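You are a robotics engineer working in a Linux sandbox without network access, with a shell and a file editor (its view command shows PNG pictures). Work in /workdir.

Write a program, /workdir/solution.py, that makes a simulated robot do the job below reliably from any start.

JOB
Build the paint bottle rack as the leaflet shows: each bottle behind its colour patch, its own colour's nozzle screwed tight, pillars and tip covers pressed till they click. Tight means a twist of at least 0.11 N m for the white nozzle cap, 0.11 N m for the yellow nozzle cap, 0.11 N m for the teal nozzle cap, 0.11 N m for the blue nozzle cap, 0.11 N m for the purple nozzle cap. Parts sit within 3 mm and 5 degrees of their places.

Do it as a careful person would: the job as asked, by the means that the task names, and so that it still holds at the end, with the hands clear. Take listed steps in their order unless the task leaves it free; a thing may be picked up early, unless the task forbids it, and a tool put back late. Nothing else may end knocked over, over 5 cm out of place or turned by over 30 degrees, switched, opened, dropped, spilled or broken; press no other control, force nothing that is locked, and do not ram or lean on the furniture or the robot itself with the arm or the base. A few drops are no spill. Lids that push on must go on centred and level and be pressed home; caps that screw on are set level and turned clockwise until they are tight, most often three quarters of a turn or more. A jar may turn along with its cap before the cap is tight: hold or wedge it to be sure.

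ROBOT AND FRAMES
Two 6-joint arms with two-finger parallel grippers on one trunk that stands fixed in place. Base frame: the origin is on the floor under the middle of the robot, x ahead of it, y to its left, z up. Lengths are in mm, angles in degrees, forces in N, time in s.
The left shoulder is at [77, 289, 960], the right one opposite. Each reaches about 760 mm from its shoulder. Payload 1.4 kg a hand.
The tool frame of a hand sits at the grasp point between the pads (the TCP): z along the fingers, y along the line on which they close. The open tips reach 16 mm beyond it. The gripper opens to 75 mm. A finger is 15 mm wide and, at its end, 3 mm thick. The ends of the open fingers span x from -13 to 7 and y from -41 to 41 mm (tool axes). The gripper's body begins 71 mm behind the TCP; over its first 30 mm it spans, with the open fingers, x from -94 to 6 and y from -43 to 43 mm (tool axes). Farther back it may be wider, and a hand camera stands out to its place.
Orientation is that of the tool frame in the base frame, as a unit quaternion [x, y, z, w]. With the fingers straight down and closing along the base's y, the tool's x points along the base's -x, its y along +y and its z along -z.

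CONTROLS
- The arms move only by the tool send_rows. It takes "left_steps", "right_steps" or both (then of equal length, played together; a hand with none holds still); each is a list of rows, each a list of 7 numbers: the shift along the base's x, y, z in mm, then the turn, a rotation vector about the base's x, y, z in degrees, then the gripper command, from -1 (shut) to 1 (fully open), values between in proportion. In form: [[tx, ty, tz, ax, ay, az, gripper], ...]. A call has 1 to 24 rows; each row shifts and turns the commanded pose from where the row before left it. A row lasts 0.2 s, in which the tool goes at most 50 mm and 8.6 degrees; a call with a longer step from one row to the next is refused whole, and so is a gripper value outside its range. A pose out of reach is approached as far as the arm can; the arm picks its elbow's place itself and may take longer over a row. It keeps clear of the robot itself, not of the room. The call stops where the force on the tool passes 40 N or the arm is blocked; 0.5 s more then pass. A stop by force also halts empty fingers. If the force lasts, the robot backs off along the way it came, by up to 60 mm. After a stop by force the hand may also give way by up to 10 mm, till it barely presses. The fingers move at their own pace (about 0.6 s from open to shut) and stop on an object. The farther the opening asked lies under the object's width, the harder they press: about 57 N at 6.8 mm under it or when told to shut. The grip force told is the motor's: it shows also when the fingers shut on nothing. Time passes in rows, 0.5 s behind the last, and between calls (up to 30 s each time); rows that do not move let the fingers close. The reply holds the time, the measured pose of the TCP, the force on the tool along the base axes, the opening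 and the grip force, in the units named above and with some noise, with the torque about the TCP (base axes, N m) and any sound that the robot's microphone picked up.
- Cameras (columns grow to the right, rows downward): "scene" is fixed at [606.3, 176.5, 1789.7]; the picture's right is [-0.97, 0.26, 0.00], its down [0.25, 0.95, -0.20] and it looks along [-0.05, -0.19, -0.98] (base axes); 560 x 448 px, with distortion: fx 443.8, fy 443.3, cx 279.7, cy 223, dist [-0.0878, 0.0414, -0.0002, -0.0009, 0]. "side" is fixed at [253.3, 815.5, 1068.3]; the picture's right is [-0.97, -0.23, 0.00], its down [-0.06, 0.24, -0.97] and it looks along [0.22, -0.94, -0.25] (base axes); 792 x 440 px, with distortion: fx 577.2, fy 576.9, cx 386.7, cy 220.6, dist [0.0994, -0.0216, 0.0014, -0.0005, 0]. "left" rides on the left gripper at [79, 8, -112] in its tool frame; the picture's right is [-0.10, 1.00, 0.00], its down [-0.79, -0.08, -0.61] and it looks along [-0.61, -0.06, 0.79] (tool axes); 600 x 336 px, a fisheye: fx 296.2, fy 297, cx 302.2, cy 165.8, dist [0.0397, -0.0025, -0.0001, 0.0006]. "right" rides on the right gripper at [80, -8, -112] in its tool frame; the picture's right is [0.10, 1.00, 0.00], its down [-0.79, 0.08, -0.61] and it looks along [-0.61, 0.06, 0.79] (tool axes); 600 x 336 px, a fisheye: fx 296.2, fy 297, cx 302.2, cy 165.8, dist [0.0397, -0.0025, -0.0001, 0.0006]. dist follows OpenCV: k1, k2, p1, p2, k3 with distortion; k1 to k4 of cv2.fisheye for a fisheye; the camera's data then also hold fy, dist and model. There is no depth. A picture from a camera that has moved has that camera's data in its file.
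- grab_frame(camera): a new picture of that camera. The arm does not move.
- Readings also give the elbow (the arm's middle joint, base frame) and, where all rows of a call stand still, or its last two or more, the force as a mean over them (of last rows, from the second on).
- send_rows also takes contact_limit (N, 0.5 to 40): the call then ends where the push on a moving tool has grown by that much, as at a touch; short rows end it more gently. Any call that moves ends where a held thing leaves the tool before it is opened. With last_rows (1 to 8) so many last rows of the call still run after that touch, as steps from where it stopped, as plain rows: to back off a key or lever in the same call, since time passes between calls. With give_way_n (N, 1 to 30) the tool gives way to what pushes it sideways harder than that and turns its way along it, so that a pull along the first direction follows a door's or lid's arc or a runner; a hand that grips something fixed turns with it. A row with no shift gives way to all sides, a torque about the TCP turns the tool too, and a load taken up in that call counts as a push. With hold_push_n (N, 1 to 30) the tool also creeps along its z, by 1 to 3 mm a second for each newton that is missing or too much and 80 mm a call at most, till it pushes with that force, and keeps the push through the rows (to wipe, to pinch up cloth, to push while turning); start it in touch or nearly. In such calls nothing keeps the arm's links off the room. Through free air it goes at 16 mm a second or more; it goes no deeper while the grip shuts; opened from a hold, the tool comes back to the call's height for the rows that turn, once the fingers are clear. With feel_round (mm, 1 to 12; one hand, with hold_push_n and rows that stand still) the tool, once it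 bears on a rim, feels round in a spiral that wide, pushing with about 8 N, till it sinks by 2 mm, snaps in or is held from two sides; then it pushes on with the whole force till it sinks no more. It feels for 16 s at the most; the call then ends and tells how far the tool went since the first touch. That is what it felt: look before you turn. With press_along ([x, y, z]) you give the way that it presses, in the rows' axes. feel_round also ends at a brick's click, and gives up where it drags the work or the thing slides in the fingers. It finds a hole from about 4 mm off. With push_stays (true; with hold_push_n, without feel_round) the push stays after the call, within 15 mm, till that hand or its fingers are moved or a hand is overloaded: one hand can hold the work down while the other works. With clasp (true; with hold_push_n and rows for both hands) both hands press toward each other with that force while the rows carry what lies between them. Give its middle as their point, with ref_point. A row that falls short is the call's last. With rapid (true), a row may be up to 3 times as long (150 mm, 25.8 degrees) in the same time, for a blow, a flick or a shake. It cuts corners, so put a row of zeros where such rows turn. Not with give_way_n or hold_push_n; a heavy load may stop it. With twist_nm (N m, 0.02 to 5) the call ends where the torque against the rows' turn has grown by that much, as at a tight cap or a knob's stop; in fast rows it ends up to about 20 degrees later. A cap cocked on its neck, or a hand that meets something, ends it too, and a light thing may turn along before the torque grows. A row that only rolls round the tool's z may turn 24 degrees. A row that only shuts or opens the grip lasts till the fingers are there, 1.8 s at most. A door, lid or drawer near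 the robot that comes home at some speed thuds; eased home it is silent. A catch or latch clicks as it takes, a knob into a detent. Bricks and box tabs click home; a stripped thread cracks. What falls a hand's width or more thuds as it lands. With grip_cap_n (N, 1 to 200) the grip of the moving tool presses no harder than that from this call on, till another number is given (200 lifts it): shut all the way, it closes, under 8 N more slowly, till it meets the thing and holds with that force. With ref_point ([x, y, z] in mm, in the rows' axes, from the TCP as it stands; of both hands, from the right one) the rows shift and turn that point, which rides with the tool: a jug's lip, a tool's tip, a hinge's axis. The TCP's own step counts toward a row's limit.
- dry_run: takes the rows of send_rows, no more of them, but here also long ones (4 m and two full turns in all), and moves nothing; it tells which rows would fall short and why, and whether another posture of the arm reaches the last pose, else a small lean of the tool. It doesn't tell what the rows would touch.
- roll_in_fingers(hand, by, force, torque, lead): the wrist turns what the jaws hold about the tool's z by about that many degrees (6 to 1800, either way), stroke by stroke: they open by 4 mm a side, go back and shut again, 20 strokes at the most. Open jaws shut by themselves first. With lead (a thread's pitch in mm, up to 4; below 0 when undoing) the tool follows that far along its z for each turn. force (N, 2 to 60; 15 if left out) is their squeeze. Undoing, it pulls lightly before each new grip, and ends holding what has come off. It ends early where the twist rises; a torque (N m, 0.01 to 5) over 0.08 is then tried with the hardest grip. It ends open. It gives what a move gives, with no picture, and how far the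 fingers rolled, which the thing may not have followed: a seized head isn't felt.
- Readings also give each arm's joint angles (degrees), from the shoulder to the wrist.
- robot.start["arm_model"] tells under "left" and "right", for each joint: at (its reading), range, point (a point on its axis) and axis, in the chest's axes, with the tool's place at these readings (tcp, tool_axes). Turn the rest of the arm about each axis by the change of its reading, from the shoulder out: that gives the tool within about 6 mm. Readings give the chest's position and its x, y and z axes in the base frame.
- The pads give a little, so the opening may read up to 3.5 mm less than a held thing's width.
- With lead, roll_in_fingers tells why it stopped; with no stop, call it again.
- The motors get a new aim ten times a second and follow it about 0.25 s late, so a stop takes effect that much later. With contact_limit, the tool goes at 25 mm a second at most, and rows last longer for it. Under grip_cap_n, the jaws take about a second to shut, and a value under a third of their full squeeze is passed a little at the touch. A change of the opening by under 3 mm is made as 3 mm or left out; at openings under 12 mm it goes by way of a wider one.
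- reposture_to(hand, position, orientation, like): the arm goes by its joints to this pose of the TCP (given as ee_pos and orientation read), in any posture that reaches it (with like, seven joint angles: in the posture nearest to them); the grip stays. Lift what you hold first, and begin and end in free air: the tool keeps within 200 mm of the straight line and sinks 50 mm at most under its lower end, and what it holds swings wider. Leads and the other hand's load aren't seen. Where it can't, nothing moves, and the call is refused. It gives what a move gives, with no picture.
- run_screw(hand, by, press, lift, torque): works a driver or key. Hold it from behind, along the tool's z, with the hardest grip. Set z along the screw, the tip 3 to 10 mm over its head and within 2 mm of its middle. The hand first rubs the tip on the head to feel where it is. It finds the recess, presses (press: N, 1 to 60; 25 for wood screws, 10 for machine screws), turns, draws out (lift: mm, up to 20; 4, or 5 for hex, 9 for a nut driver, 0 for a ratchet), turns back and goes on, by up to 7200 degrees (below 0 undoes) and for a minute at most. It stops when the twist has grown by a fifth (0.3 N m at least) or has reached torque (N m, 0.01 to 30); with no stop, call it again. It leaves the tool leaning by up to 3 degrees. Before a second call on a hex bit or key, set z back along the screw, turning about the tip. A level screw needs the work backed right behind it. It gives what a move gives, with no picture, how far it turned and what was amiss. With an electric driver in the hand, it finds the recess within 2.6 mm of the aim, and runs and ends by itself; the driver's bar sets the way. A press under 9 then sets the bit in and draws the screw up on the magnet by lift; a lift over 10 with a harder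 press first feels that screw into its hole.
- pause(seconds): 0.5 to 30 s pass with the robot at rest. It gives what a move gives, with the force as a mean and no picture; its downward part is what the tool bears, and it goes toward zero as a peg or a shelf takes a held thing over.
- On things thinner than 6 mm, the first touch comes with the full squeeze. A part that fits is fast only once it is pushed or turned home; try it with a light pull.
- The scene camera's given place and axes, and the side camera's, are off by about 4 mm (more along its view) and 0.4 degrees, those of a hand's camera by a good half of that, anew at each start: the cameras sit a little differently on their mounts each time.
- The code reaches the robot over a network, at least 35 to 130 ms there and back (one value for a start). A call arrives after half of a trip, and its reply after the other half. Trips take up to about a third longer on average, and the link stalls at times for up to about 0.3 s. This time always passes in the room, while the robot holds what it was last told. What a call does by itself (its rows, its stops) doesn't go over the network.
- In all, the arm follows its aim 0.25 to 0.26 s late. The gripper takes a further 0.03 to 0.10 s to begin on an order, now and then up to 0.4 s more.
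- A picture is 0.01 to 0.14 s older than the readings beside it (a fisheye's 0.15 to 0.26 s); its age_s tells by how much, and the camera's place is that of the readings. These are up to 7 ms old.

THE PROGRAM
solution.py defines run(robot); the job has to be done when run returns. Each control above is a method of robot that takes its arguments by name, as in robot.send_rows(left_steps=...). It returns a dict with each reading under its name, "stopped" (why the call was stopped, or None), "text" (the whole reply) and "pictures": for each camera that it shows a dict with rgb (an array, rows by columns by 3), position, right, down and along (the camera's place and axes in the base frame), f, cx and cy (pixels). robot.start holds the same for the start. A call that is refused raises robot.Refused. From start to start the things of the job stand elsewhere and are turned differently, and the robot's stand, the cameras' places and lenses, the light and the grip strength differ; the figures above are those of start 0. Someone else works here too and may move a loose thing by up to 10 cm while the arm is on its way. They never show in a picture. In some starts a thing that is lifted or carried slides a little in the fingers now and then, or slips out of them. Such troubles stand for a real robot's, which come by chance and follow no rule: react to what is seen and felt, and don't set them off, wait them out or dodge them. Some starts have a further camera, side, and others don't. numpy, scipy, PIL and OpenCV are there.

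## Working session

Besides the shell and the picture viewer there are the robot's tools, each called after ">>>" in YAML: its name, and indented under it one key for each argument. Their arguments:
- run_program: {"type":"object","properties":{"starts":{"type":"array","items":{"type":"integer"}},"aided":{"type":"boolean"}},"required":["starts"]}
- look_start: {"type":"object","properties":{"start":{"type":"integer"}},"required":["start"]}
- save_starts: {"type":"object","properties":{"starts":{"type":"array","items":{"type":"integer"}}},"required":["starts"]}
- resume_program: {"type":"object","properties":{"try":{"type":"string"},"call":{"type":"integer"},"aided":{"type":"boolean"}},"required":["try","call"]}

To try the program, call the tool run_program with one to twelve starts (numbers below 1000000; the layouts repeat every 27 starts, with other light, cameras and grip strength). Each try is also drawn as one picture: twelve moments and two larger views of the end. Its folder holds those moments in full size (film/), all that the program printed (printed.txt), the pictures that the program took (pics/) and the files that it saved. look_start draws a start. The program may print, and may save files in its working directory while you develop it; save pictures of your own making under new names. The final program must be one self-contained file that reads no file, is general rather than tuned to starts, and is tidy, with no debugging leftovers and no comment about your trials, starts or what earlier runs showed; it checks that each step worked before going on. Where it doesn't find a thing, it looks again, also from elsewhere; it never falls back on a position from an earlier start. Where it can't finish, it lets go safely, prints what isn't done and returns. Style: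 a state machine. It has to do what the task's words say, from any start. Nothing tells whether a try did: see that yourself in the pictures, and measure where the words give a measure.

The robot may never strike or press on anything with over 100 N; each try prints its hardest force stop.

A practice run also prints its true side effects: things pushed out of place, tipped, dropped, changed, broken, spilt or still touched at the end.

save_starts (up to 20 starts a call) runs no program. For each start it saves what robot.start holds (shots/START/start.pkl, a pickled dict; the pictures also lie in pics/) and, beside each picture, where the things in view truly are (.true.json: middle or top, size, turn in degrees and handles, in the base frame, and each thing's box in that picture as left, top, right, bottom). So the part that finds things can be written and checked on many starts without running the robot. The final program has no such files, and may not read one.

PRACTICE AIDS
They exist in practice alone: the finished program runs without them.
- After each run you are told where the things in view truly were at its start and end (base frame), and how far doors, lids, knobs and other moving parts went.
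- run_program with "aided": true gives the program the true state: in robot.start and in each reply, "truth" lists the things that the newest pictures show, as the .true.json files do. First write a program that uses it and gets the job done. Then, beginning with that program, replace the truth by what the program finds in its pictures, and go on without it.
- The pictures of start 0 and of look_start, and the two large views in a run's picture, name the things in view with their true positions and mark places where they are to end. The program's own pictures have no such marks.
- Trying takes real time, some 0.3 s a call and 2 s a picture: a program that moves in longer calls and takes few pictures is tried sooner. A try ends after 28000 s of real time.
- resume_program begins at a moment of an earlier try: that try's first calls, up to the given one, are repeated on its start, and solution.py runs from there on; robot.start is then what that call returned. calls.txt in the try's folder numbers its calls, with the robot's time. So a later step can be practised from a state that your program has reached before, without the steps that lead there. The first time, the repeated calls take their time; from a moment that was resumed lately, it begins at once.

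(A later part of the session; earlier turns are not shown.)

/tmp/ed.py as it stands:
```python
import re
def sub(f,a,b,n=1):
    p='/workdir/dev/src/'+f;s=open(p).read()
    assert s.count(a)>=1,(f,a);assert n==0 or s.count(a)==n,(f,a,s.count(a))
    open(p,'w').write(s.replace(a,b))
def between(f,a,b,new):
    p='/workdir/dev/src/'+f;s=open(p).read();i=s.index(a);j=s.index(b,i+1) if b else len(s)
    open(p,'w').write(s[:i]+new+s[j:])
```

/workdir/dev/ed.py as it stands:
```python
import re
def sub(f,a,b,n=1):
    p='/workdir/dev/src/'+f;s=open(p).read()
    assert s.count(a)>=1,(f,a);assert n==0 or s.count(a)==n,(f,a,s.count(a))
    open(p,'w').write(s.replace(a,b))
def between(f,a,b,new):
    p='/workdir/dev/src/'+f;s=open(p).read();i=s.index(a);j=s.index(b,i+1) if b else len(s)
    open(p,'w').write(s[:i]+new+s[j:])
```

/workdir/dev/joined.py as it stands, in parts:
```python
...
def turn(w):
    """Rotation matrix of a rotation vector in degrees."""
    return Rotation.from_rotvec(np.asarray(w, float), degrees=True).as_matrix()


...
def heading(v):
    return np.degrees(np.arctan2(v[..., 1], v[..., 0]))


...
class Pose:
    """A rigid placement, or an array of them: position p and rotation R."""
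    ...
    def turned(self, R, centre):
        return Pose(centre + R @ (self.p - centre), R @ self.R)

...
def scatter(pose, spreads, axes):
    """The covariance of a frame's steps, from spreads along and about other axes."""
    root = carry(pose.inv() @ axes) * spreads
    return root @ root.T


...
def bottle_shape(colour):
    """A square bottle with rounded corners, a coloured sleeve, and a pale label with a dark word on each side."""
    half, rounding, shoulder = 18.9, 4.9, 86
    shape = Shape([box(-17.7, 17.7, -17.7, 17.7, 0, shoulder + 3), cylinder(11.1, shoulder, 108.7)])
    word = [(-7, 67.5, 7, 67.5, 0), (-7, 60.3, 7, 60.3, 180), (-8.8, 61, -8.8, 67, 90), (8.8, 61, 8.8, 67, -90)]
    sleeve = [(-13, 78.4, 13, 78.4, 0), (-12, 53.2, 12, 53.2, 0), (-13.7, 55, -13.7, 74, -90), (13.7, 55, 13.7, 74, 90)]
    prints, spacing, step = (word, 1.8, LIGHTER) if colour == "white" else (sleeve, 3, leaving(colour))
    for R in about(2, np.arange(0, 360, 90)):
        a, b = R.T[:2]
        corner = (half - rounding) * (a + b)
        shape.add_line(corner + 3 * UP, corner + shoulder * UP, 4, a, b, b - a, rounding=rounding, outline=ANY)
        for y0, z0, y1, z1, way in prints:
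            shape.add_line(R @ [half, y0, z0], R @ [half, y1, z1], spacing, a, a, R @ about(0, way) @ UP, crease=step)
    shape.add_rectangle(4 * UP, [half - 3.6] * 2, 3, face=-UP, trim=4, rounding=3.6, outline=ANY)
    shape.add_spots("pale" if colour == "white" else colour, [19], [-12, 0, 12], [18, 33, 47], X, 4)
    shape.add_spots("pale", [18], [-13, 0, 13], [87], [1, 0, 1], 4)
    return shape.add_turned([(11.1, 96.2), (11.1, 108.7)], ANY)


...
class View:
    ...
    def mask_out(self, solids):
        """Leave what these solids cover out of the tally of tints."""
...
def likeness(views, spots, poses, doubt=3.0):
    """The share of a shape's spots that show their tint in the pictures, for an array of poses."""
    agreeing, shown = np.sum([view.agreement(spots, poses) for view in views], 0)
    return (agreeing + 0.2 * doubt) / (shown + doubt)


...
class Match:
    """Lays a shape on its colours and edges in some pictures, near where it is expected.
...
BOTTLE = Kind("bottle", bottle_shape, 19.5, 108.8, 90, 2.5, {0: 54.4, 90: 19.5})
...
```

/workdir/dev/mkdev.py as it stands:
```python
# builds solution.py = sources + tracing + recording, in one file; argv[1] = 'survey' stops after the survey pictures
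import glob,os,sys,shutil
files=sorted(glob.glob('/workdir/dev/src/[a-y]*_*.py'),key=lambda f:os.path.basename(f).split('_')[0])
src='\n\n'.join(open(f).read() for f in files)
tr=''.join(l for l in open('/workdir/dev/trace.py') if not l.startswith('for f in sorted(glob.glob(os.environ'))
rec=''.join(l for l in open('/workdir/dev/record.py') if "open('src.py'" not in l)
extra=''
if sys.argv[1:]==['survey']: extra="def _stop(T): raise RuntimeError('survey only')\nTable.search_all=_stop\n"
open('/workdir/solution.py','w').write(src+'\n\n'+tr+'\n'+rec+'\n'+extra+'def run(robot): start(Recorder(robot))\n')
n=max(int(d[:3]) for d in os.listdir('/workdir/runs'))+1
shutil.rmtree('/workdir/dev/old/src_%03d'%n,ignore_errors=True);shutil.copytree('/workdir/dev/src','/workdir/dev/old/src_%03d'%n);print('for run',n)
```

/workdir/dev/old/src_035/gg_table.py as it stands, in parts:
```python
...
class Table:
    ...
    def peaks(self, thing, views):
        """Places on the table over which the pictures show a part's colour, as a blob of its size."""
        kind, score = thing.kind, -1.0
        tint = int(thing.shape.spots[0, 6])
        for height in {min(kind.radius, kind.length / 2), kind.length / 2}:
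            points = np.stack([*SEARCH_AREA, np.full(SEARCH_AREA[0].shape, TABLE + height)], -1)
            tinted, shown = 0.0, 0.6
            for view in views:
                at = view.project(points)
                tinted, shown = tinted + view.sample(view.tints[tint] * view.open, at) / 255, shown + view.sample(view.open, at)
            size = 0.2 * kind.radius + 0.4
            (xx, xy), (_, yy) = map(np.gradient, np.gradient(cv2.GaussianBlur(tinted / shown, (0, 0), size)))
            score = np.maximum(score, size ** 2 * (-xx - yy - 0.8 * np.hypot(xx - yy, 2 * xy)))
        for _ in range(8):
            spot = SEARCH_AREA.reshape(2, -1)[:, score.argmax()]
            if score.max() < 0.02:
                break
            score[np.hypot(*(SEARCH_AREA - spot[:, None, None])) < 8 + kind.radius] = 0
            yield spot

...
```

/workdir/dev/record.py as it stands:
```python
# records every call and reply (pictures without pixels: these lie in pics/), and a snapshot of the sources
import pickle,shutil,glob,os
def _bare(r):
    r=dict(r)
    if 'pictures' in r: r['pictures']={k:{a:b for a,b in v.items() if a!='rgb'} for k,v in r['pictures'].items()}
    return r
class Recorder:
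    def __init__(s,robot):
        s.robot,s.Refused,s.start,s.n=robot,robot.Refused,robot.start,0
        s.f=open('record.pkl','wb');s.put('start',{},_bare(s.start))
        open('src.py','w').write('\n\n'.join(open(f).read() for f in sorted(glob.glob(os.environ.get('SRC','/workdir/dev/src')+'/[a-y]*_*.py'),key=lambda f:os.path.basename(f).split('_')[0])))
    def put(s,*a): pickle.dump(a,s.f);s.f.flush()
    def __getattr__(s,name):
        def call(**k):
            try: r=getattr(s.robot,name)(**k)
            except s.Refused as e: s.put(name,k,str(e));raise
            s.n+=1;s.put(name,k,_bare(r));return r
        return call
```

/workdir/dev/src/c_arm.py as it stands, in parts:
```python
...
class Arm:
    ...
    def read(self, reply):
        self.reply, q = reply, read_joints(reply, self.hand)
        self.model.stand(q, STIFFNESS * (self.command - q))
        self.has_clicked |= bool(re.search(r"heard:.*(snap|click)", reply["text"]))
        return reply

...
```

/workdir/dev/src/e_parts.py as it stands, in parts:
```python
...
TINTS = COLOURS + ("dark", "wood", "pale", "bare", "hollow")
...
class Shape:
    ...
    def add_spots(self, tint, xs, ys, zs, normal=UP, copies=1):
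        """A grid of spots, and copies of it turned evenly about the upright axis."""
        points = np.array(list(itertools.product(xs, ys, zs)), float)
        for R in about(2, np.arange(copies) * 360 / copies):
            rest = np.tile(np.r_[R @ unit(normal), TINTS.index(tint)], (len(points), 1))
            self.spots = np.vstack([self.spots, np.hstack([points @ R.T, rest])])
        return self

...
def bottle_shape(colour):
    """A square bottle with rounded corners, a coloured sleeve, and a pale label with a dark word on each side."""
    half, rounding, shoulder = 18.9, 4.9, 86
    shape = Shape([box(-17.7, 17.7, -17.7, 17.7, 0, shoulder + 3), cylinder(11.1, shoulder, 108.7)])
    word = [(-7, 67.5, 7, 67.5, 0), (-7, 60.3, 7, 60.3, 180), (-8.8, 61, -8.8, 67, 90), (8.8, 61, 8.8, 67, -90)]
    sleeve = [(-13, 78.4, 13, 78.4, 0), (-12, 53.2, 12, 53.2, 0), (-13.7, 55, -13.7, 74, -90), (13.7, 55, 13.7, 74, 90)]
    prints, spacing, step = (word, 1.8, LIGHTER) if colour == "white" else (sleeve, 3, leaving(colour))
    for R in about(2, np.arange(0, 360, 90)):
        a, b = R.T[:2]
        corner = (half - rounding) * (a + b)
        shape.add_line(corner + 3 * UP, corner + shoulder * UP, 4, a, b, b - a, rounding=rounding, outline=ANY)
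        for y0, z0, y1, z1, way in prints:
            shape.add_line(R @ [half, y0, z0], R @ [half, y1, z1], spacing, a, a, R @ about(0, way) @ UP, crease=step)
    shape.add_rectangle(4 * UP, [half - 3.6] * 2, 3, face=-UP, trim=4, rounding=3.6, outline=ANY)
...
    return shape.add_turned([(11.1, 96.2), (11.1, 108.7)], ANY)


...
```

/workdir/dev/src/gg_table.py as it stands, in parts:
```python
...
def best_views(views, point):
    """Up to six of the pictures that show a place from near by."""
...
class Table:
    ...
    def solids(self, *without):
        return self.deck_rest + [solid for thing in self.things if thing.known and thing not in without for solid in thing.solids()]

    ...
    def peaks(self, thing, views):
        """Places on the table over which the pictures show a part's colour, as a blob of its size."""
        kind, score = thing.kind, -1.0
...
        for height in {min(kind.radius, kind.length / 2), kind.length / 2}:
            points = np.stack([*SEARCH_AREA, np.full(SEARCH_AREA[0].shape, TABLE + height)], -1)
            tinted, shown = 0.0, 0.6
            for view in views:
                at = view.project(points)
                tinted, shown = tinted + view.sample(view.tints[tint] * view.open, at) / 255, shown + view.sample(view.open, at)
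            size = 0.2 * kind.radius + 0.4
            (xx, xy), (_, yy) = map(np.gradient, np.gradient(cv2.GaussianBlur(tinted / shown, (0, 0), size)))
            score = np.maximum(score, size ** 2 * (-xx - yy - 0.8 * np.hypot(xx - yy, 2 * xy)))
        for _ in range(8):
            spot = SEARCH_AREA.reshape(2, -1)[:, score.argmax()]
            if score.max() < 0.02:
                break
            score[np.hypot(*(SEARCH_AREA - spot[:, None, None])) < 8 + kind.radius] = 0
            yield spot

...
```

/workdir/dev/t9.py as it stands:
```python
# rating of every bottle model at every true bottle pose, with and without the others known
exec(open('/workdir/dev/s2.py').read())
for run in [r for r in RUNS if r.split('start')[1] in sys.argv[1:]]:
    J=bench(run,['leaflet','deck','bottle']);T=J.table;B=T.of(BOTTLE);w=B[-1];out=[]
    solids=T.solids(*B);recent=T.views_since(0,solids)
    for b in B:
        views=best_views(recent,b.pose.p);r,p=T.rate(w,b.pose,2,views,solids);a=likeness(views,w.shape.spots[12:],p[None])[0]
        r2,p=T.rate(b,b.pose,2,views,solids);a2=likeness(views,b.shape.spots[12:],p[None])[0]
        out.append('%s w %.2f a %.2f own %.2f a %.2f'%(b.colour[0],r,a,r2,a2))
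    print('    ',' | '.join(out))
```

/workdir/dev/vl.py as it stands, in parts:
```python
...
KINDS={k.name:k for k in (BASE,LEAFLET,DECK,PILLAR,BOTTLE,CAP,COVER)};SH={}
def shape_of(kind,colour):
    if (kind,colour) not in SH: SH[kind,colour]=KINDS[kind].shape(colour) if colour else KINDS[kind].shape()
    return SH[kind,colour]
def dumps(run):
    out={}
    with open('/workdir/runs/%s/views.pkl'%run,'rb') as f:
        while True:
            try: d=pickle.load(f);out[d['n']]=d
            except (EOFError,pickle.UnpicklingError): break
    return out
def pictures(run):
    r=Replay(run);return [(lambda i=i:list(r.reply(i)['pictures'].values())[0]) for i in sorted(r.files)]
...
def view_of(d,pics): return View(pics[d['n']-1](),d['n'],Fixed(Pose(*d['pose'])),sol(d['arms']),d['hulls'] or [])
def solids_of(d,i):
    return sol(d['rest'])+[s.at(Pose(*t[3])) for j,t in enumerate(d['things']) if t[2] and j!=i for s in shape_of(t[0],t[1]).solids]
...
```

```bash
cd /workdir; python - <<'E'
exec(open('/workdir/dev/ed.py').read())
sub('e_parts.py','''    shape.add_spots("pale" if colour == "white" else colour, [19], [-12, 0, 12], [18, 33, 47], X, 4)
    shape.add_spots("pale", [18], [-13, 0, 13], [87], [1, 0, 1], 4)
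''','''    shape.add_spots("pale", [18], [-13, 0, 13], [87], [1, 0, 1], 4).add_spots(colour, [19], [-12, 0, 12], [18, 33, 47], X, 4)
''')
sub('gg_table.py','tint = int(thing.shape.spots[0, 6])','tint = TINTS.index("pale" if kind is BOTTLE and thing.colour == "white" else thing.colour or "dark")')
E
sed -i 's/spots\[:36\]/spots[12:]/g' dev/t9.py
export OMP_NUM_THREADS=1; (python dev/t9.py 92 96 97 98 > /tmp/o1 2>&1 &) ;  python dev/t9.py 94 66 86 88; sleep 3; cat /tmp/o1
```

```text
033_start66 L12 27s lea 0.96/0.00 | dec 0.77/0.00 | pbot 0.71/0.19 | bbot 0.74/0.19 | tbot 0.83/0.13 | ybot 0.78/0.07 | wbot 0.76/0.24!yaw10
     p w 0.64 a 0.27 own 0.70 a 0.51 | b w 0.60 a 0.10 own 0.75 a 0.51 | t w 0.54 a 0.31 own 0.60 a 0.45 | y w 0.64 a 0.12 own 0.79 a 0.78 | w w 0.75 a 0.70 own 0.75 a 0.70
035_start86 L5 26s lea 0.92/0.00 | dec 0.80/0.00 | pbot 0.72/0.05 | bbot 0.74/0.22 | tbot 0.80/0.07 | ybot 0.86/0.14 | wbot 0.78/0.32
     p w 0.62 a 0.18 own 0.72 a 0.53 | b w 0.58 a 0.08 own 0.71 a 0.51 | t w 0.60 a 0.39 own 0.58 a 0.27 | y w 0.69 a 0.02 own 0.87 a 0.93 | w w 0.78 a 0.79 own 0.78 a 0.79
035_start88 L7 33s lea 0.88/0.00 | dec 0.81/0.00 | pbot 0.77/0.14 | bbot 0.79/0.08 | tbot 0.79/0.37 | ybot 0.72/0.17 | wbot 0.74/0.37
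     p w 0.48 a 0.34 own 0.47 a 0.16 | b w 0.63 a 0.13 own 0.79 a 0.64 | t w 0.61 a 0.25 own 0.67 a 0.48 | y w 0.66 a 0.31 own 0.67 a 0.46 | w w 0.75 a 0.66 own 0.75 a 0.66
035_start94 L13 23s lea 0.90/0.00 | dec 0.88/0.00 | pbot 0.70/0.34 | bbot 0.85/0.00 | tbot 0.87/0.14 | ybot 0.75/0.27 | wbot 0.70/0.36
     p w 0.62 a 0.16 own 0.71 a 0.48 | b w 0.64 a 0.02 own 0.84 a 0.65 | t w 0.69 a 0.09 own 0.88 a 0.78 | y w 0.61 a 0.14 own 0.73 a 0.77 | w w 0.70 a 0.54 own 0.70 a 0.54
035_start92 L11 29s lea 0.93/0.00 | dec 0.72/0.00 | pbot 0.73/0.21 | bbot 0.85/0.13 | tbot 0.73/0.43 | ybot 0.82/0.12 | wbot 0.70/0.65
     p w 0.62 a 0.17 own 0.76 a 0.62 | b w 0.62 a 0.02 own 0.84 a 0.84 | t w 0.55 a 0.44 own 0.50 a 0.21 | y w 0.65 a 0.06 own 0.83 a 0.84 | w w 0.68 a 0.47 own 0.68 a 0.47
035_start96 L15 26s lea 0.90/0.00 | dec 0.83/0.00 | pbot 0.87/0.45 | bbot 0.78/0.30 | tbot 0.85/0.43 | ybot 0.77/0.35 | wbot 0.83/0.21
     p w 0.61 a 0.03 own 0.87 a 0.92 | b w 0.60 a 0.04 own 0.78 a 0.69 | t w 0.64 a 0.37 own 0.68 a 0.35 | y w 0.61 a 0.08 own 0.80 a 0.82 | w w 0.81 a 0.80 own 0.81 a 0.80
035_start97 L16 32s lea 0.95/0.00 | dec 0.89/0.00 | pbot 0.71/0.19 | bbot 0.73/0.17 | tbot 0.71/0.26 | ybot 0.76/0.26 | wbot 0.78/0.19
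     p w 0.63 a 0.23 own 0.70 a 0.49 | b w 0.64 a 0.08 own 0.74 a 0.51 | t w 0.56 a 0.48 own 0.49 a 0.12 | y w 0.56 a 0.03 own 0.78 a 0.91 | w w 0.79 a 0.78 own 0.79 a 0.78
035_start98 L17 21s lea 0.96/0.00 | dec 0.86/0.00 | pbot 0.82/0.09 | bbot 0.86/0.19 | tbot 0.86/0.08 | ybot 0.77/0.18 | wbot 0.85/0.00
     p w 0.69 a 0.10 own 0.82 a 0.72 | b w 0.66 a 0.07 own 0.84 a 0.67 | t w 0.55 a 0.45 own 0.50 a 0.15 | y w 0.61 a 0.07 own 0.78 a 0.88 | w w 0.86 a 0.81 own 0.86 a 0.81
```

```bash
cd /workdir; cat > dev/t10.py <<'E'
# margin of the end-for-end test, for loose covers at the moments of confirm
exec(open('/workdir/dev/vl.py').read())
kind=sys.argv[1];K=KINDS[kind]
for run in sys.argv[2:]:
    D=dumps(run);pics=pictures(run);out=[];cache={}
    def V(n):
        if n not in cache: cache[n]=view_of(D[n],pics)
        return cache[n]
    for n,d in D.items():
        for i,t in enumerate(d['things']):
            if t[0]==kind and t[6] and t[4]=='loose' and d['state']=='take' and t[5]:
                pose=Pose(*t[3]);sh=shape_of(t[0],t[1]);S=solids_of(d,i);ns=[]
                for m in range(n,max(n-18,0),-1):
                    if m not in D: continue
                    u=D[m]['things'][i]
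                    if u[4]!='loose' or np.linalg.norm(Pose(*u[3])(K.middle)-pose(K.middle))>14: break
                    ns.append(m)
                vs=[V(m) for m in ns]
                for v in vs: v.mask_out(S)
                vs=best_views(vs,pose(K.middle))[-4:]
                def worth(way):
                    m=Match(vs,sh,way,scatter(way,1.5*K.sliding,Pose(way(K.middle))),S)
                    return m.count-.5*(m.expected-m.count)+15*len(vs)*likeness(vs,sh.spots,m.pose[None])[0]
                other=pose.turned(turn(180*pose.R[:,1]),pose(sh.solids[0].pose.p))
                out.append('%d%s z%.0f/%d n%d %+.0f'%(n,(t[1] or 'p')[0],pose.R[2,2],heading(pose.R[:,2]),len(vs),worth(pose)-worth(other)))
        for m in [m for m in cache if m<n-19]: del cache[m]
    print(run,' | '.join(out),flush=True)
E
export OMP_NUM_THREADS=1; (python dev/t10.py cover 033_start55 033_start58 033_start60 > /tmp/o1 2>&1 &) ;  python dev/t10.py cover 033_start66 033_start68 033_start77; sleep 5; cat /tmp/o1
```

```text
033_start66 222w z-0/-29 n4 +11 | 229y z1/-92 n4 +52 | 236t z1/-52 n4 +63 | 243b z1/-68 n4 +79 | 250p z0/175 n4 +18 | 255p z1/-103 n3 +34
033_start68 233w z1/-109 n4 +60 | 240t z1/89 n4 +50 | 248b z1/-36 n4 +95 | 256p z1/-47 n4 +81 | 263y z-0/-4 n4 +73 | 265y z0/175 n4 -79 | 267y z-0/-4 n4 +82 | 269y z0/174 n4 -89 | 271y z-0/-4 n4 +80 | 273y z0/174 n4 -82 | 278y z0/103 n3 -22 | 280y z-0/-77 n4 +63 | 285y z-0/119 n3 +38
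033_start77 215w z1/-127 n4 +46 | 220w z1/-114 n3 +32 | 227y z1/-133 n4 +52 | 234b z1/-79 n4 +49 | 243p z1/125 n4 +42 | 250t z-0/-156 n4 +53 | 255t z0/120 n3 +26
033_start55 220w z0/-75 n4 +70 | 227y z1/-49 n4 +70 | 235t z1/-61 n4 +18 | 242b z1/-48 n4 +57 | 249p z1/-26 n4 +72
033_start58 215w z1/-51 n4 +44 | 223y z1/70 n4 +32 | 230t z1/70 n4 +50 | 237p z1/41 n4 +43 | 244b z-0/-167 n4 +37 | 249b z-0/-120 n3 +44
033_start60 223w z1/-19 n4 +33 | 231t z1/74 n4 +41 | 238b z1/106 n4 +63 | 245p z-0/-87 n4 +51 | 253y z-0/-21 n4 +71 | 258y z-0/-60 n3 +34
```

```bash
cd /workdir; python dev/build.py | tail -3; python dev/mkdev.py; python -c "import ast;ast.parse(open('solution.py').read())"
```

```text
unused: ['nudged', 'toward']
foreign attrs: ['Refused', 'grab_frame', 'pause', 'reposture_to', 'send_rows', 'start']
2362 lines, longest 145
for run 36
```

>>> run_program:
  starts: [108,110,111,113,115,116,118,119]

```text
start 108: the simulator could not run this start; take another

start 110: the simulator could not run this start; take another

start 111: the simulator could not run this start; take another

start 113: the simulator could not run this start; take another

start 115: the simulator could not run this start; take another

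start 116: the simulator could not run this start; take another

start 118: the simulator could not run this start; take another

start 119: the simulator could not run this start; take another
```

```bash
cd /workdir; ls runs | tail -5; ls -la runs/036* 2>/dev/null | head -30; df -h /workdir /tmp; du -sh runs dev shots pics; free -m; ps aux --sort=-%cpu | head -5; ls -la solution.py
```

```text
036_start113
036_start115
036_start116
036_start118
036_start119
runs/036_start108:
total 15584
drwxr-xr-x  4 agent agent    4096 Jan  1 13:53 .
drwxr-xr-x 84 agent agent    4096 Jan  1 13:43 ..
drwxr-xr-x  2 agent agent   20480 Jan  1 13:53 .link
-rw-r--r--  1 agent agent 1646875 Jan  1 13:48 ck0096.pkl
-rw-r--r--  1 agent agent 1691286 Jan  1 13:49 ck0142.pkl
-rw-r--r--  1 agent agent 1691462 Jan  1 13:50 ck0193.pkl
-rw-r--r--  1 agent agent 1779702 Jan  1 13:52 ck0224.pkl
-rw-r--r--  1 agent agent 1779565 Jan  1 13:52 ck0233.pkl
-rw-r--r--  1 agent agent 1691641 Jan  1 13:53 ck0285.pkl
-rw-r--r--  1 agent agent   10040 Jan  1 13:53 log.txt
drwxr-xr-x  2 agent agent    4096 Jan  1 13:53 pics
-rw-r--r--  1 agent agent       0 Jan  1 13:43 printed.txt
-rw-r--r--  1 agent agent  540616 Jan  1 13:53 record.pkl
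-rw-r--r--  1 agent agent  124446 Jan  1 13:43 solution.py
-rw-r--r--  1 agent agent   81844 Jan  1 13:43 v001.jpg
-rw-r--r--  1 agent agent   80016 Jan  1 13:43 v002.jpg
-rw-r--r--  1 agent agent   79810 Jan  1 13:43 v003.jpg
-rw-r--r--  1 agent agent   87072 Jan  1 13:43 v004.jpg
-rw-r--r--  1 agent agent   75729 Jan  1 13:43 v005.jpg
-rw-r--r--  1 agent agent   75355 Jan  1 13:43 v006.jpg
-rw-r--r--  1 agent agent   86921 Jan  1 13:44 v007.jpg
-rw-r--r--  1 agent agent   77640 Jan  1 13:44 v008.jpg
-rw-r--r--  1 agent agent   85785 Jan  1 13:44 v009.jpg
-rw-r--r--  1 agent agent   88210 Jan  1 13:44 v010.jpg
-rw-r--r--  1 agent agent   87334 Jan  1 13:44 v011.jpg
-rw-r--r--  1 agent agent   94786 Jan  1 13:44 v012.jpg
-rw-r--r--  1 agent agent   83028 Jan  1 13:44 v013.jpg
-rw-r--r--  1 agent agent   82091 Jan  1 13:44 v014.jpg
Filesystem      Size  Used Avail Use% Mounted on
/dev/vda        252G  6.2G   75G   8% /
/dev/vda        252G  6.2G   75G   8% /
4.1G	runs
230M	dev
133M	shots
4.0K	pics
               total        used        free      shared  buff/cache   available
Mem:            3984         311        3738          13         118        3673
Swap:              0           0           0
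USER       PID %CPU %MEM    VSZ   RSS TTY      STAT START   TIME COMMAND
root         1  0.2  0.3  67476 14760 ?        S<Ll  2026   3:32 /process_api --firecracker-init --addr 0.0.0.0:2024 --max-ws-buffer-size 32768 --block-local-connections --log-vsock-port 5002 --control-vsock-port 5001 --listen-vsock-port 2024 --tcp-readiness-only --auth-required
root     12711  0.0  0.0      0     0 ?        I    13:22   0:00 [kworker/0:0-events]
root     12185  0.0  0.0      0     0 ?        I    12:19   0:01 [kworker/1:2-virtio_vsock]
-rw-r--r-- 1 agent agent 124446 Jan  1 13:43 solution.py
```

```bash
cd /workdir; for s in runs/036_*; do echo "== $s $(stat -c %y $s/solution.py | cut -c12-19) .. $(stat -c %y $s/log.txt | cut -c12-19) $(cat $s/printed.txt | tail -3)"; grep "^[a-z_]*:\|Not done\|built\|Traceback" $s/log.txt; tail -3 $s/log.txt | cut -c1-200; done
```

```text
== runs/036_start108 13:43:32 .. 13:53:46 
  423    #50 seen 16 bas:268/268 [ 0.2 -0.  -0. ] tbot:L97/149 pil:56/75 [-0.2  0.   0. ] 0.3s
  423    plan_leg pillar right 26/44 -90/-37 hold51 last=False cost 35 to [485. -60. 720.] 8.2s
  423 TAKE pillar cpu 121 
== runs/036_start110 13:43:31 .. 13:53:43 
  479    #52 seen 16 bas:169/174 [ 0.1 -0.1  0. ] 0.3s
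  479    plan_leg pillar left -89/52 -135/-29 hold55 last=False cost 32 to [530.  45. 720.] 3.8s
  479 TAKE pillar cpu 115 
== runs/036_start111 13:43:20 .. 13:53:42 
  384    line_up [ 0.1  0.8 -5.4  0.4 -0.3  0.1]
  384    #39 seen 6 bas:198/205 [ 0.5  1.1 -0.4] bbot:L98/154 pil:44/48 [-0.1  0.   0.1] 0.2s
  384    see_load off [-0.6 -1.8 17.5]
== runs/036_start113 13:43:31 .. 13:53:41 
  347    #42 seen 18 bas:202/203 [-0.1 -0.7  0. ] 0.2s
  347    plan_leg pillar right -59/-22 15/60 hold111 last=False cost 31 to [380.  45. 720.] 9.2s
  347 TAKE pillar cpu 132 
== runs/036_start115 13:43:29 .. 13:53:44 
  368    plan_leg pillar right 126/0 0/0 hold25 last=False cost 42 to [497. -75. 729.] 8.6s
  368 TAKE pillar cpu 130 
  385    #45 seen 6 bas:203/213 [-0.3  0.3 -0.3] pil:84/85 [-0.4 -0.4  0. ] 0.1s
== runs/036_start116 13:43:20 .. 13:53:43 
  477    press 7.0 [-0.   0.6  0.3] F[1.7 0.6 6.6]
  479    press 10.0 [-0.6  0.5 -0.7] F[2.8 0.4 9.3]
  480    press 13.0 [-1.1  0.4 -1.5] F[ 4.6  0.1 12. ]
== runs/036_start118 13:43:20 .. 13:53:59 
  417    plan_leg pillar left 0/52 75/-29 hold53 last=False cost 29 to [530.  75. 720.] 4.9s
  417    plan_leg pillar left -73/-7 -90/-7 hold117 last=False cost 44 to [530. 237. 729.] 6.2s
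  417 TAKE pillar cpu 143 
== runs/036_start119 13:43:20 .. 13:53:49 
take: the pillar is not as it was
  330    plan_leg pillar right 18/37 -90/29 hold141 last=False cost 62 to [ 530. -198.  729.] 7.6s
  330    plan_leg pillar right 32/14 -90/7 hold129 last=False cost 49 to [530. -78. 729.] 6.6s
  330 TAKE pillar cpu 160 
```

>>> run_program:
  starts: [135,137,138,140,142,143]

```text
start 135: the program ran to its end; ended at 2597 s after 1741 calls; force stops 0; side effects: none; picture: runs/037_start135/film.png
truly, at the start (base frame, mm): rack deck middle [399.0, -4.0, 738.0], turned -87.0 degrees; white square bottle middle [389.0, 232.0, 774.0], turned -173.0 degrees; yellow square bottle middle [498.0, 246.0, 774.0], turned -83.0 degrees; teal square bottle middle [382.0, 304.0, 774.0], turned -69.0 degrees; blue square bottle middle [617.0, 240.0, 774.0], turned -90.0 degrees; purple square bottle middle [457.0, 319.0, 774.0], turned -175.0 degrees; rack pillar middle [499.0, 143.0, 747.0], turned -108.0 degrees; rack pillar middle [470.0, 59.0, 747.0], turned -108.0 degrees; rack pillar middle [483.0, -65.0, 729.0], turned 173.0 degrees; rack pillar middle [480.0, -162.0, 729.0], turned -154.0 degrees; white nozzle cap middle [371.0, -273.0, 735.0], turned -102.0 degrees; white tip cover middle [637.0, -320.0, 729.0], turned -123.0 degrees; yellow nozzle cap middle [777.0, -222.0, 735.0], turned -168.0 degrees; yellow tip cover middle [648.0, -258.0, 729.0], turned -108.0 degrees; teal nozzle cap middle [695.0, -210.0, 735.0], turned 81.0 degrees; teal tip cover middle [467.0, -232.0, 729.0], turned -112.0 degrees
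truly, at the end (base frame, mm): rack deck middle [589.0, 21.0, 788.0], turned -90.0 degrees; white square bottle middle [590.0, 140.0, 796.0], turned 180.0 degrees; yellow square bottle middle [590.0, 82.0, 796.0], turned -90.0 degrees; teal square bottle middle [590.0, 22.0, 796.0], turned -90.0 degrees; blue square bottle middle [589.0, -40.0, 796.0], turned -90.0 degrees; purple square bottle middle [589.0, -100.0, 796.0], turned 180.0 degrees; rack pillar middle [608.0, -141.0, 769.0], turned -132.0 degrees; rack pillar middle [608.0, 181.0, 769.0], turned -77.0 degrees; rack pillar middle [572.0, -141.0, 769.0], turned -115.0 degrees; rack pillar middle [572.0, 181.0, 769.0], turned -70.0 degrees; white nozzle cap middle [590.0, 140.0, 859.0], turned 24.0 degrees; white tip cover middle [590.0, 140.0, 877.0], turned -98.0 degrees; yellow nozzle cap middle [590.0, 82.0, 859.0], turned -10.0 degrees; yellow tip cover middle [590.0, 82.0, 877.0], turned -83.0 degrees; teal nozzle cap middle [590.0, 22.0, 859.0], turned -16.0 degrees; teal tip cover middle [590.0, 22.0, 877.0], turned -97.0 degrees

start 137: the program ran to its end; ended at 3220 s after 2155 calls; force stops 0; side effects: none; picture: runs/037_start137/film.png
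truly, at the start (base frame, mm): rack deck middle [443.0, 11.0, 738.0], turned -91.0 degrees; white square bottle middle [446.0, 252.0, 774.0], turned 137.0 degrees; yellow square bottle middle [543.0, 232.0, 774.0], turned -84.0 degrees; teal square bottle middle [432.0, 356.0, 774.0], turned -102.0 degrees; blue square bottle middle [662.0, 313.0, 774.0], turned -86.0 degrees; purple square bottle middle [582.0, 309.0, 774.0], turned -149.0 degrees; rack pillar middle [524.0, 111.0, 747.0], turned -86.0 degrees; rack pillar middle [529.0, 48.0, 747.0], turned -73.0 degrees; rack pillar middle [532.0, -5.0, 729.0], turned 41.0 degrees; rack pillar middle [520.0, -88.0, 729.0], turned 102.0 degrees; white nozzle cap middle [547.0, -238.0, 735.0], turned 9.0 degrees; white tip cover middle [474.0, -209.0, 729.0], turned -56.0 degrees; yellow nozzle cap middle [525.0, -181.0, 735.0], turned 1.0 degrees; yellow tip cover middle [623.0, -203.0, 729.0], turned -58.0 degrees; teal nozzle cap middle [620.0, -334.0, 735.0], turned -130.0 degrees; teal tip cover middle [498.0, -258.0, 729.0], turned -88.0 degrees
truly, at the end (base frame, mm): rack deck middle [639.0, 20.0, 788.0], turned -90.0 degrees; white square bottle middle [640.0, 141.0, 796.0], turned -180.0 degrees; yellow square bottle middle [640.0, 80.0, 796.0], turned -90.0 degrees; teal square bottle middle [640.0, 20.0, 796.0], turned -90.0 degrees; blue square bottle middle [640.0, -40.0, 796.0], turned 180.0 degrees; purple square bottle middle [639.0, -100.0, 796.0], turned 90.0 degrees; rack pillar middle [658.0, -141.0, 769.0], turned -101.0 degrees; rack pillar middle [658.0, 181.0, 769.0], turned -52.0 degrees; rack pillar middle [622.0, 181.0, 769.0], turned -111.0 degrees; rack pillar middle [622.0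, -141.0, 769.0], turned -134.0 degrees; white nozzle cap middle [640.0, 141.0, 859.0], turned -29.0 degrees; white tip cover middle [640.0, 141.0, 877.0], turned -27.0 degrees; yellow nozzle cap middle [640.0, 80.0, 859.0], turned -38.0 degrees; yellow tip cover middle [640.0, 80.0, 877.0], turned -16.0 degrees; teal nozzle cap middle [640.0, 20.0, 859.0], turned -10.0 degrees; teal tip cover middle [640.0, 20.0, 877.0], turned -62.0 degrees

start 138: the program ran to its end; ended at 2637 s after 1774 calls; force stops 0; side effects: none; picture: runs/037_start138/film.png
truly, at the start (base frame, mm): rack deck middle [334.0, 34.0, 738.0], turned -88.0 degrees; white square bottle middle [339.0, 258.0, 774.0], turned -84.0 degrees; yellow square bottle middle [439.0, 274.0, 774.0], turned 79.0 degrees; teal square bottle middle [332.0, 354.0, 774.0], turned -88.0 degrees; blue square bottle middle [597.0, 302.0, 774.0], turned -112.0 degrees; purple square bottle middle [473.0, 351.0, 774.0], turned -120.0 degrees; rack pillar middle [516.0, 242.0, 729.0], turned 18.0 degrees; rack pillar middle [422.0, 138.0, 729.0], turned 140.0 degrees; rack pillar middle [417.0, 28.0, 729.0], turned -107.0 degrees; rack pillar middle [437.0, -86.0, 729.0], turned -165.0 degrees; white nozzle cap middle [300.0, -220.0, 735.0], turned 176.0 degrees; white tip cover middle [561.0, -229.0, 729.0], turned -58.0 degrees; yellow nozzle cap middle [362.0, -198.0, 735.0], turned 180.0 degrees; yellow tip cover middle [574.0, -324.0, 729.0], turned -113.0 degrees; teal nozzle cap middle [434.0, -143.0, 735.0], turned -13.0 degrees; teal tip cover middle [369.0, -274.0, 729.0], turned -122.0 degrees
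truly, at the end (base frame, mm): rack deck middle [539.0, 21.0, 788.0], turned -90.0 degrees; white square bottle middle [540.0, 140.0, 796.0], turned -90.0 degrees; yellow square bottle middle [540.0, 80.0, 796.0], turned 90.0 degrees; teal square bottle middle [540.0, 21.0, 796.0], turned -90.0 degrees; blue square bottle middle [539.0, -40.0, 796.0], turned 180.0 degrees; purple square bottle middle [540.0, -99.0, 796.0], turned -90.0 degrees; rack pillar middle [522.0, 181.0, 769.0], turned -48.0 degrees; rack pillar middle [522.0, -141.0, 769.0], turned 128.0 degrees; rack pillar middle [558.0, 181.0, 769.0], turned -154.0 degrees; rack pillar middle [558.0, -141.0, 769.0], turned -128.0 degrees; white nozzle cap middle [540.0, 140.0, 859.0], turned -14.0 degrees; white tip cover middle [540.0, 140.0, 877.0], turned -13.0 degrees; yellow nozzle cap middle [540.0, 80.0, 859.0], turned -20.0 degrees; yellow tip cover middle [540.0, 80.0, 877.0], turned -73.0 degrees; teal nozzle cap middle [540.0, 21.0, 859.0], turned 47.0 degrees; teal tip cover middle [540.0, 21.0, 877.0], turned -87.0 degrees

start 140: the program ran to its end; ended at 2308 s after 1589 calls; force stops 0; side effects: none; picture: runs/037_start140/film.png
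truly, at the start (base frame, mm): rack deck middle [298.0, 8.0, 738.0], turned -90.0 degrees; white square bottle middle [273.0, 245.0, 774.0], turned -90.0 degrees; yellow square bottle middle [370.0, 282.0, 774.0], turned -127.0 degrees; teal square bottle middle [274.0, 328.0, 774.0], turned 122.0 degrees; blue square bottle middle [475.0, 240.0, 774.0], turned -92.0 degrees; purple square bottle middle [443.0, 322.0, 774.0], turned -75.0 degrees; rack pillar middle [404.0, 196.0, 747.0], turned -113.0 degrees; rack pillar middle [377.0, 65.0, 729.0], turned -59.0 degrees; rack pillar middle [367.0, -62.0, 729.0], turned -82.0 degrees; rack pillar middle [384.0, -169.0, 729.0], turned -30.0 degrees; white nozzle cap middle [452.0, -328.0, 735.0], turned 105.0 degrees; white tip cover middle [363.0, -238.0, 729.0], turned -110.0 degrees; yellow nozzle cap middle [718.0, -198.0, 735.0], turned -117.0 degrees; yellow tip cover middle [491.0, -263.0, 729.0], turned -66.0 degrees; teal nozzle cap middle [555.0, -300.0, 735.0], turned -166.0 degrees; teal tip cover middle [369.0, -325.0, 729.0], turned -108.0 degrees
truly, at the end (base frame, mm): rack deck middle [489.0, 20.0, 788.0], turned -90.0 degrees; white square bottle middle [490.0, 140.0, 796.0], turned 0.0 degrees; yellow square bottle middle [490.0, 81.0, 796.0], turned -90.0 degrees; teal square bottle middle [490.0, 21.0, 796.0], turned 180.0 degrees; blue square bottle middle [490.0, -41.0, 796.0], turned 180.0 degrees; purple square bottle middle [489.0, -100.0, 796.0], turned -90.0 degrees; rack pillar middle [508.0, 181.0, 769.0], turned -144.0 degrees; rack pillar middle [471.0, -141.0, 769.0], turned 169.0 degrees; rack pillar middle [472.0, 181.0, 769.0], turned -131.0 degrees; rack pillar middle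 [507.0, -141.0, 769.0], turned -165.0 degrees; white nozzle cap middle [490.0, 140.0, 859.0], turned 61.0 degrees; white tip cover middle [490.0, 140.0, 877.0], turned -70.0 degrees; yellow nozzle cap middle [490.0, 81.0, 859.0], turned -38.0 degrees; yellow tip cover middle [490.0, 81.0, 877.0], turned -24.0 degrees; teal nozzle cap middle [490.0, 21.0, 859.0], turned -45.0 degrees; teal tip cover middle [490.0, 21.0, 877.0], turned -72.0 degrees

start 142: the program ran to its end; ended at 2463 s after 1710 calls; force stops 0; side effects: none; picture: runs/037_start142/film.png
truly, at the start (base frame, mm): rack deck middle [387.0, -56.0, 738.0], turned -85.0 degrees; white square bottle middle [417.0, 189.0, 774.0], turned 173.0 degrees; yellow square bottle middle [482.0, 184.0, 774.0], turned -101.0 degrees; teal square bottle middle [415.0, 267.0, 774.0], turned -87.0 degrees; blue square bottle middle [605.0, 242.0, 774.0], turned -102.0 degrees; purple square bottle middle [475.0, 247.0, 774.0], turned -89.0 degrees; rack pillar middle [486.0, 125.0, 747.0], turned -118.0 degrees; rack pillar middle [478.0, 12.0, 729.0], turned 167.0 degrees; rack pillar middle [486.0, -70.0, 729.0], turned -53.0 degrees; rack pillar middle [471.0, -150.0, 747.0], turned -102.0 degrees; white nozzle cap middle [473.0, -379.0, 735.0], turned 56.0 degrees; white tip cover middle [476.0, -297.0, 729.0], turned -92.0 degrees; yellow nozzle cap middle [738.0, -337.0, 735.0], turned -26.0 degrees; yellow tip cover middle [611.0, -283.0, 729.0], turned -83.0 degrees; teal nozzle cap middle [347.0, -390.0, 735.0], turned -4.0 degrees; teal tip cover middle [438.0, -285.0, 729.0], turned -109.0 degrees
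truly, at the end (base frame, mm): rack deck middle [589.0, -31.0, 788.0], turned -90.0 degrees; white square bottle middle [590.0, 90.0, 796.0], turned -180.0 degrees; yellow square bottle middle [590.0, 30.0, 796.0], turned -90.0 degrees; teal square bottle middle [590.0, -30.0, 796.0], turned -90.0 degrees; blue square bottle middle [590.0, -90.0, 796.0], turned 180.0 degrees; purple square bottle middle [589.0, -151.0, 796.0], turned 180.0 degrees; rack pillar middle [608.0, -191.0, 769.0], turned -147.0 degrees; rack pillar middle [572.0, -191.0, 769.0], turned -107.0 degrees; rack pillar middle [571.0, 131.0, 769.0], turned -24.0 degrees; rack pillar middle [607.0, 131.0, 769.0], turned -52.0 degrees; white nozzle cap middle [590.0, 90.0, 859.0], turned 55.0 degrees; white tip cover middle [590.0, 90.0, 877.0], turned -56.0 degrees; yellow nozzle cap middle [590.0, 30.0, 859.0], turned -9.0 degrees; yellow tip cover middle [590.0, 30.0, 877.0], turned -48.0 degrees; teal nozzle cap middle [590.0, -30.0, 859.0], turned 28.0 degrees; teal tip cover middle [590.0, -30.0, 877.0], turned -79.0 degrees

start 143: the program ran to its end; ended at 2966 s after 1998 calls; force stops 0; side effects: none; picture: runs/037_start143/film.png
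truly, at the start (base frame, mm): rack deck middle [385.0, -58.0, 738.0], turned -96.0 degrees; white square bottle middle [370.0, 156.0, 774.0], turned -87.0 degrees; yellow square bottle middle [491.0, 130.0, 774.0], turned -114.0 degrees; teal square bottle middle [404.0, 248.0, 774.0], turned -78.0 degrees; blue square bottle middle [626.0, 212.0, 774.0], turned -74.0 degrees; purple square bottle middle [537.0, 215.0, 774.0], turned -100.0 degrees; rack pillar middle [495.0, 72.0, 747.0], turned -72.0 degrees; rack pillar middle [504.0, 7.0, 729.0], turned 88.0 degrees; rack pillar middle [483.0, -61.0, 729.0], turned 11.0 degrees; rack pillar middle [476.0, -227.0, 729.0], turned -81.0 degrees; white nozzle cap middle [430.0, -312.0, 735.0], turned -61.0 degrees; white tip cover middle [546.0, -334.0, 729.0], turned -106.0 degrees; yellow nozzle cap middle [687.0, -406.0, 735.0], turned 41.0 degrees; yellow tip cover middle [588.0, -372.0, 727.0], turned 109.0 degrees; teal nozzle cap middle [625.0, -423.0, 735.0], turned 102.0 degrees; teal tip cover middle [356.0, -303.0, 729.0], turned -57.0 degrees
truly, at the end (base frame, mm): rack deck middle [588.0, -79.0, 788.0], turned -90.0 degrees; white square bottle middle [589.0, 40.0, 796.0], turned -90.0 degrees; yellow square bottle middle [588.0, -20.0, 796.0], turned 180.0 degrees; teal square bottle middle [589.0, -80.0, 796.0], turned -90.0 degrees; blue square bottle middle [589.0, -140.0, 796.0], turned 180.0 degrees; purple square bottle middle [589.0, -199.0, 796.0], turned 90.0 degrees; rack pillar middle [607.0, 81.0, 769.0], turned -82.0 degrees; rack pillar middle [571.0, -241.0, 769.0], turned 176.0 degrees; rack pillar middle [571.0, 81.0, 769.0], turned -153.0 degrees; rack pillar middle [607.0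, -241.0, 769.0], turned 180.0 degrees; white nozzle cap middle [589.0, 40.0, 859.0], turned 34.0 degrees; white tip cover middle [589.0, 40.0, 877.0], turned -71.0 degrees; yellow nozzle cap middle [588.0, -20.0, 859.0], turned -10.0 degrees; yellow tip cover middle [588.0, -20.0, 877.0], turned -135.0 degrees; teal nozzle cap middle [589.0, -80.0, 859.0], turned 24.0 degrees; teal tip cover middle [589.0, -80.0, 877.0], turned -30.0 degrees
```

```bash
cd /workdir; for s in runs/037_*; do echo "== $s $(stat -c %y $s/solution.py | cut -c12-19) .. $(stat -c %y $s/log.txt | cut -c12-19) $(tail -1 $s/log.txt)"; grep "^[a-z_]*:\|Not done\|built\|Traceback\|FLIP\|PRESS_AGAIN\|MAKE_ROOM\|PUT_BACK\|thud\|crack" $s/log.txt | cut -c1-170; echo "clicks $(grep -c 'heard:.*\(snap\|click\)' $s/log.txt)"; done; ls runs/037_start135/film
```

```text
== runs/037_start135 14:26:02 .. 15:11:41  2597 END cpu 284
  119    likelier_way FLIP purple cover
  119    likelier_way FLIP blue cover
 2531    likelier_way FLIP purple cover
take: the purple cover is not as it was
The rack is built.
clicks 9
== runs/037_start137 14:26:01 .. 15:18:47  3220 END cpu 239
take: the pillar is not as it was
 3161    likelier_way FLIP purple cover
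take: the purple cover is not as it was
The rack is built.
clicks 9
== runs/037_start138 14:26:14 .. 15:11:30  2637 END cpu 274
  119    likelier_way FLIP blue cover
 2465    likelier_way FLIP blue cover
take: the blue cover is not as it was
The rack is built.
clicks 9
== runs/037_start140 14:26:00 .. 15:07:53  2308 END cpu 178
fit: no free way
  666 PUT_BACK blue bottle cpu 75 
 2110 PRESS_AGAIN teal cover cpu 168 
 2159 PRESS_AGAIN teal cover cpu 169 
Not done: the teal cover was pressed but not heard to click
clicks 9
== runs/037_start142 14:26:01 .. 15:09:08  2463 END cpu 236
  118    likelier_way FLIP purple cover
The rack is built.
clicks 9
== runs/037_start143 14:26:14 .. 15:14:32  2966 END cpu 265
  122    likelier_way FLIP pillar
take: the deck has slipped from the fingers
take: the fingers do not get to the deck
take: the fingers did not close on the deck
take: the fingers do not get to the deck
take: the fingers did not close on the deck
take: the teal bottle has slipped from the fingers
take: the teal bottle is not as it was
take: the purple bottle has slipped from the fingers
take: the blue cover is not as it was
 2802    likelier_way FLIP purple cover
take: the purple cover is not as it was
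The rack is built.
clicks 9
00_0s.png
01_97s.png
02_223s.png
03_496s.png
04_738s.png
05_1008s.png
06_1357s.png
07_1736s.png
08_1974s.png
09_2218s.png
10_2401s.png
11_2597s.png
```

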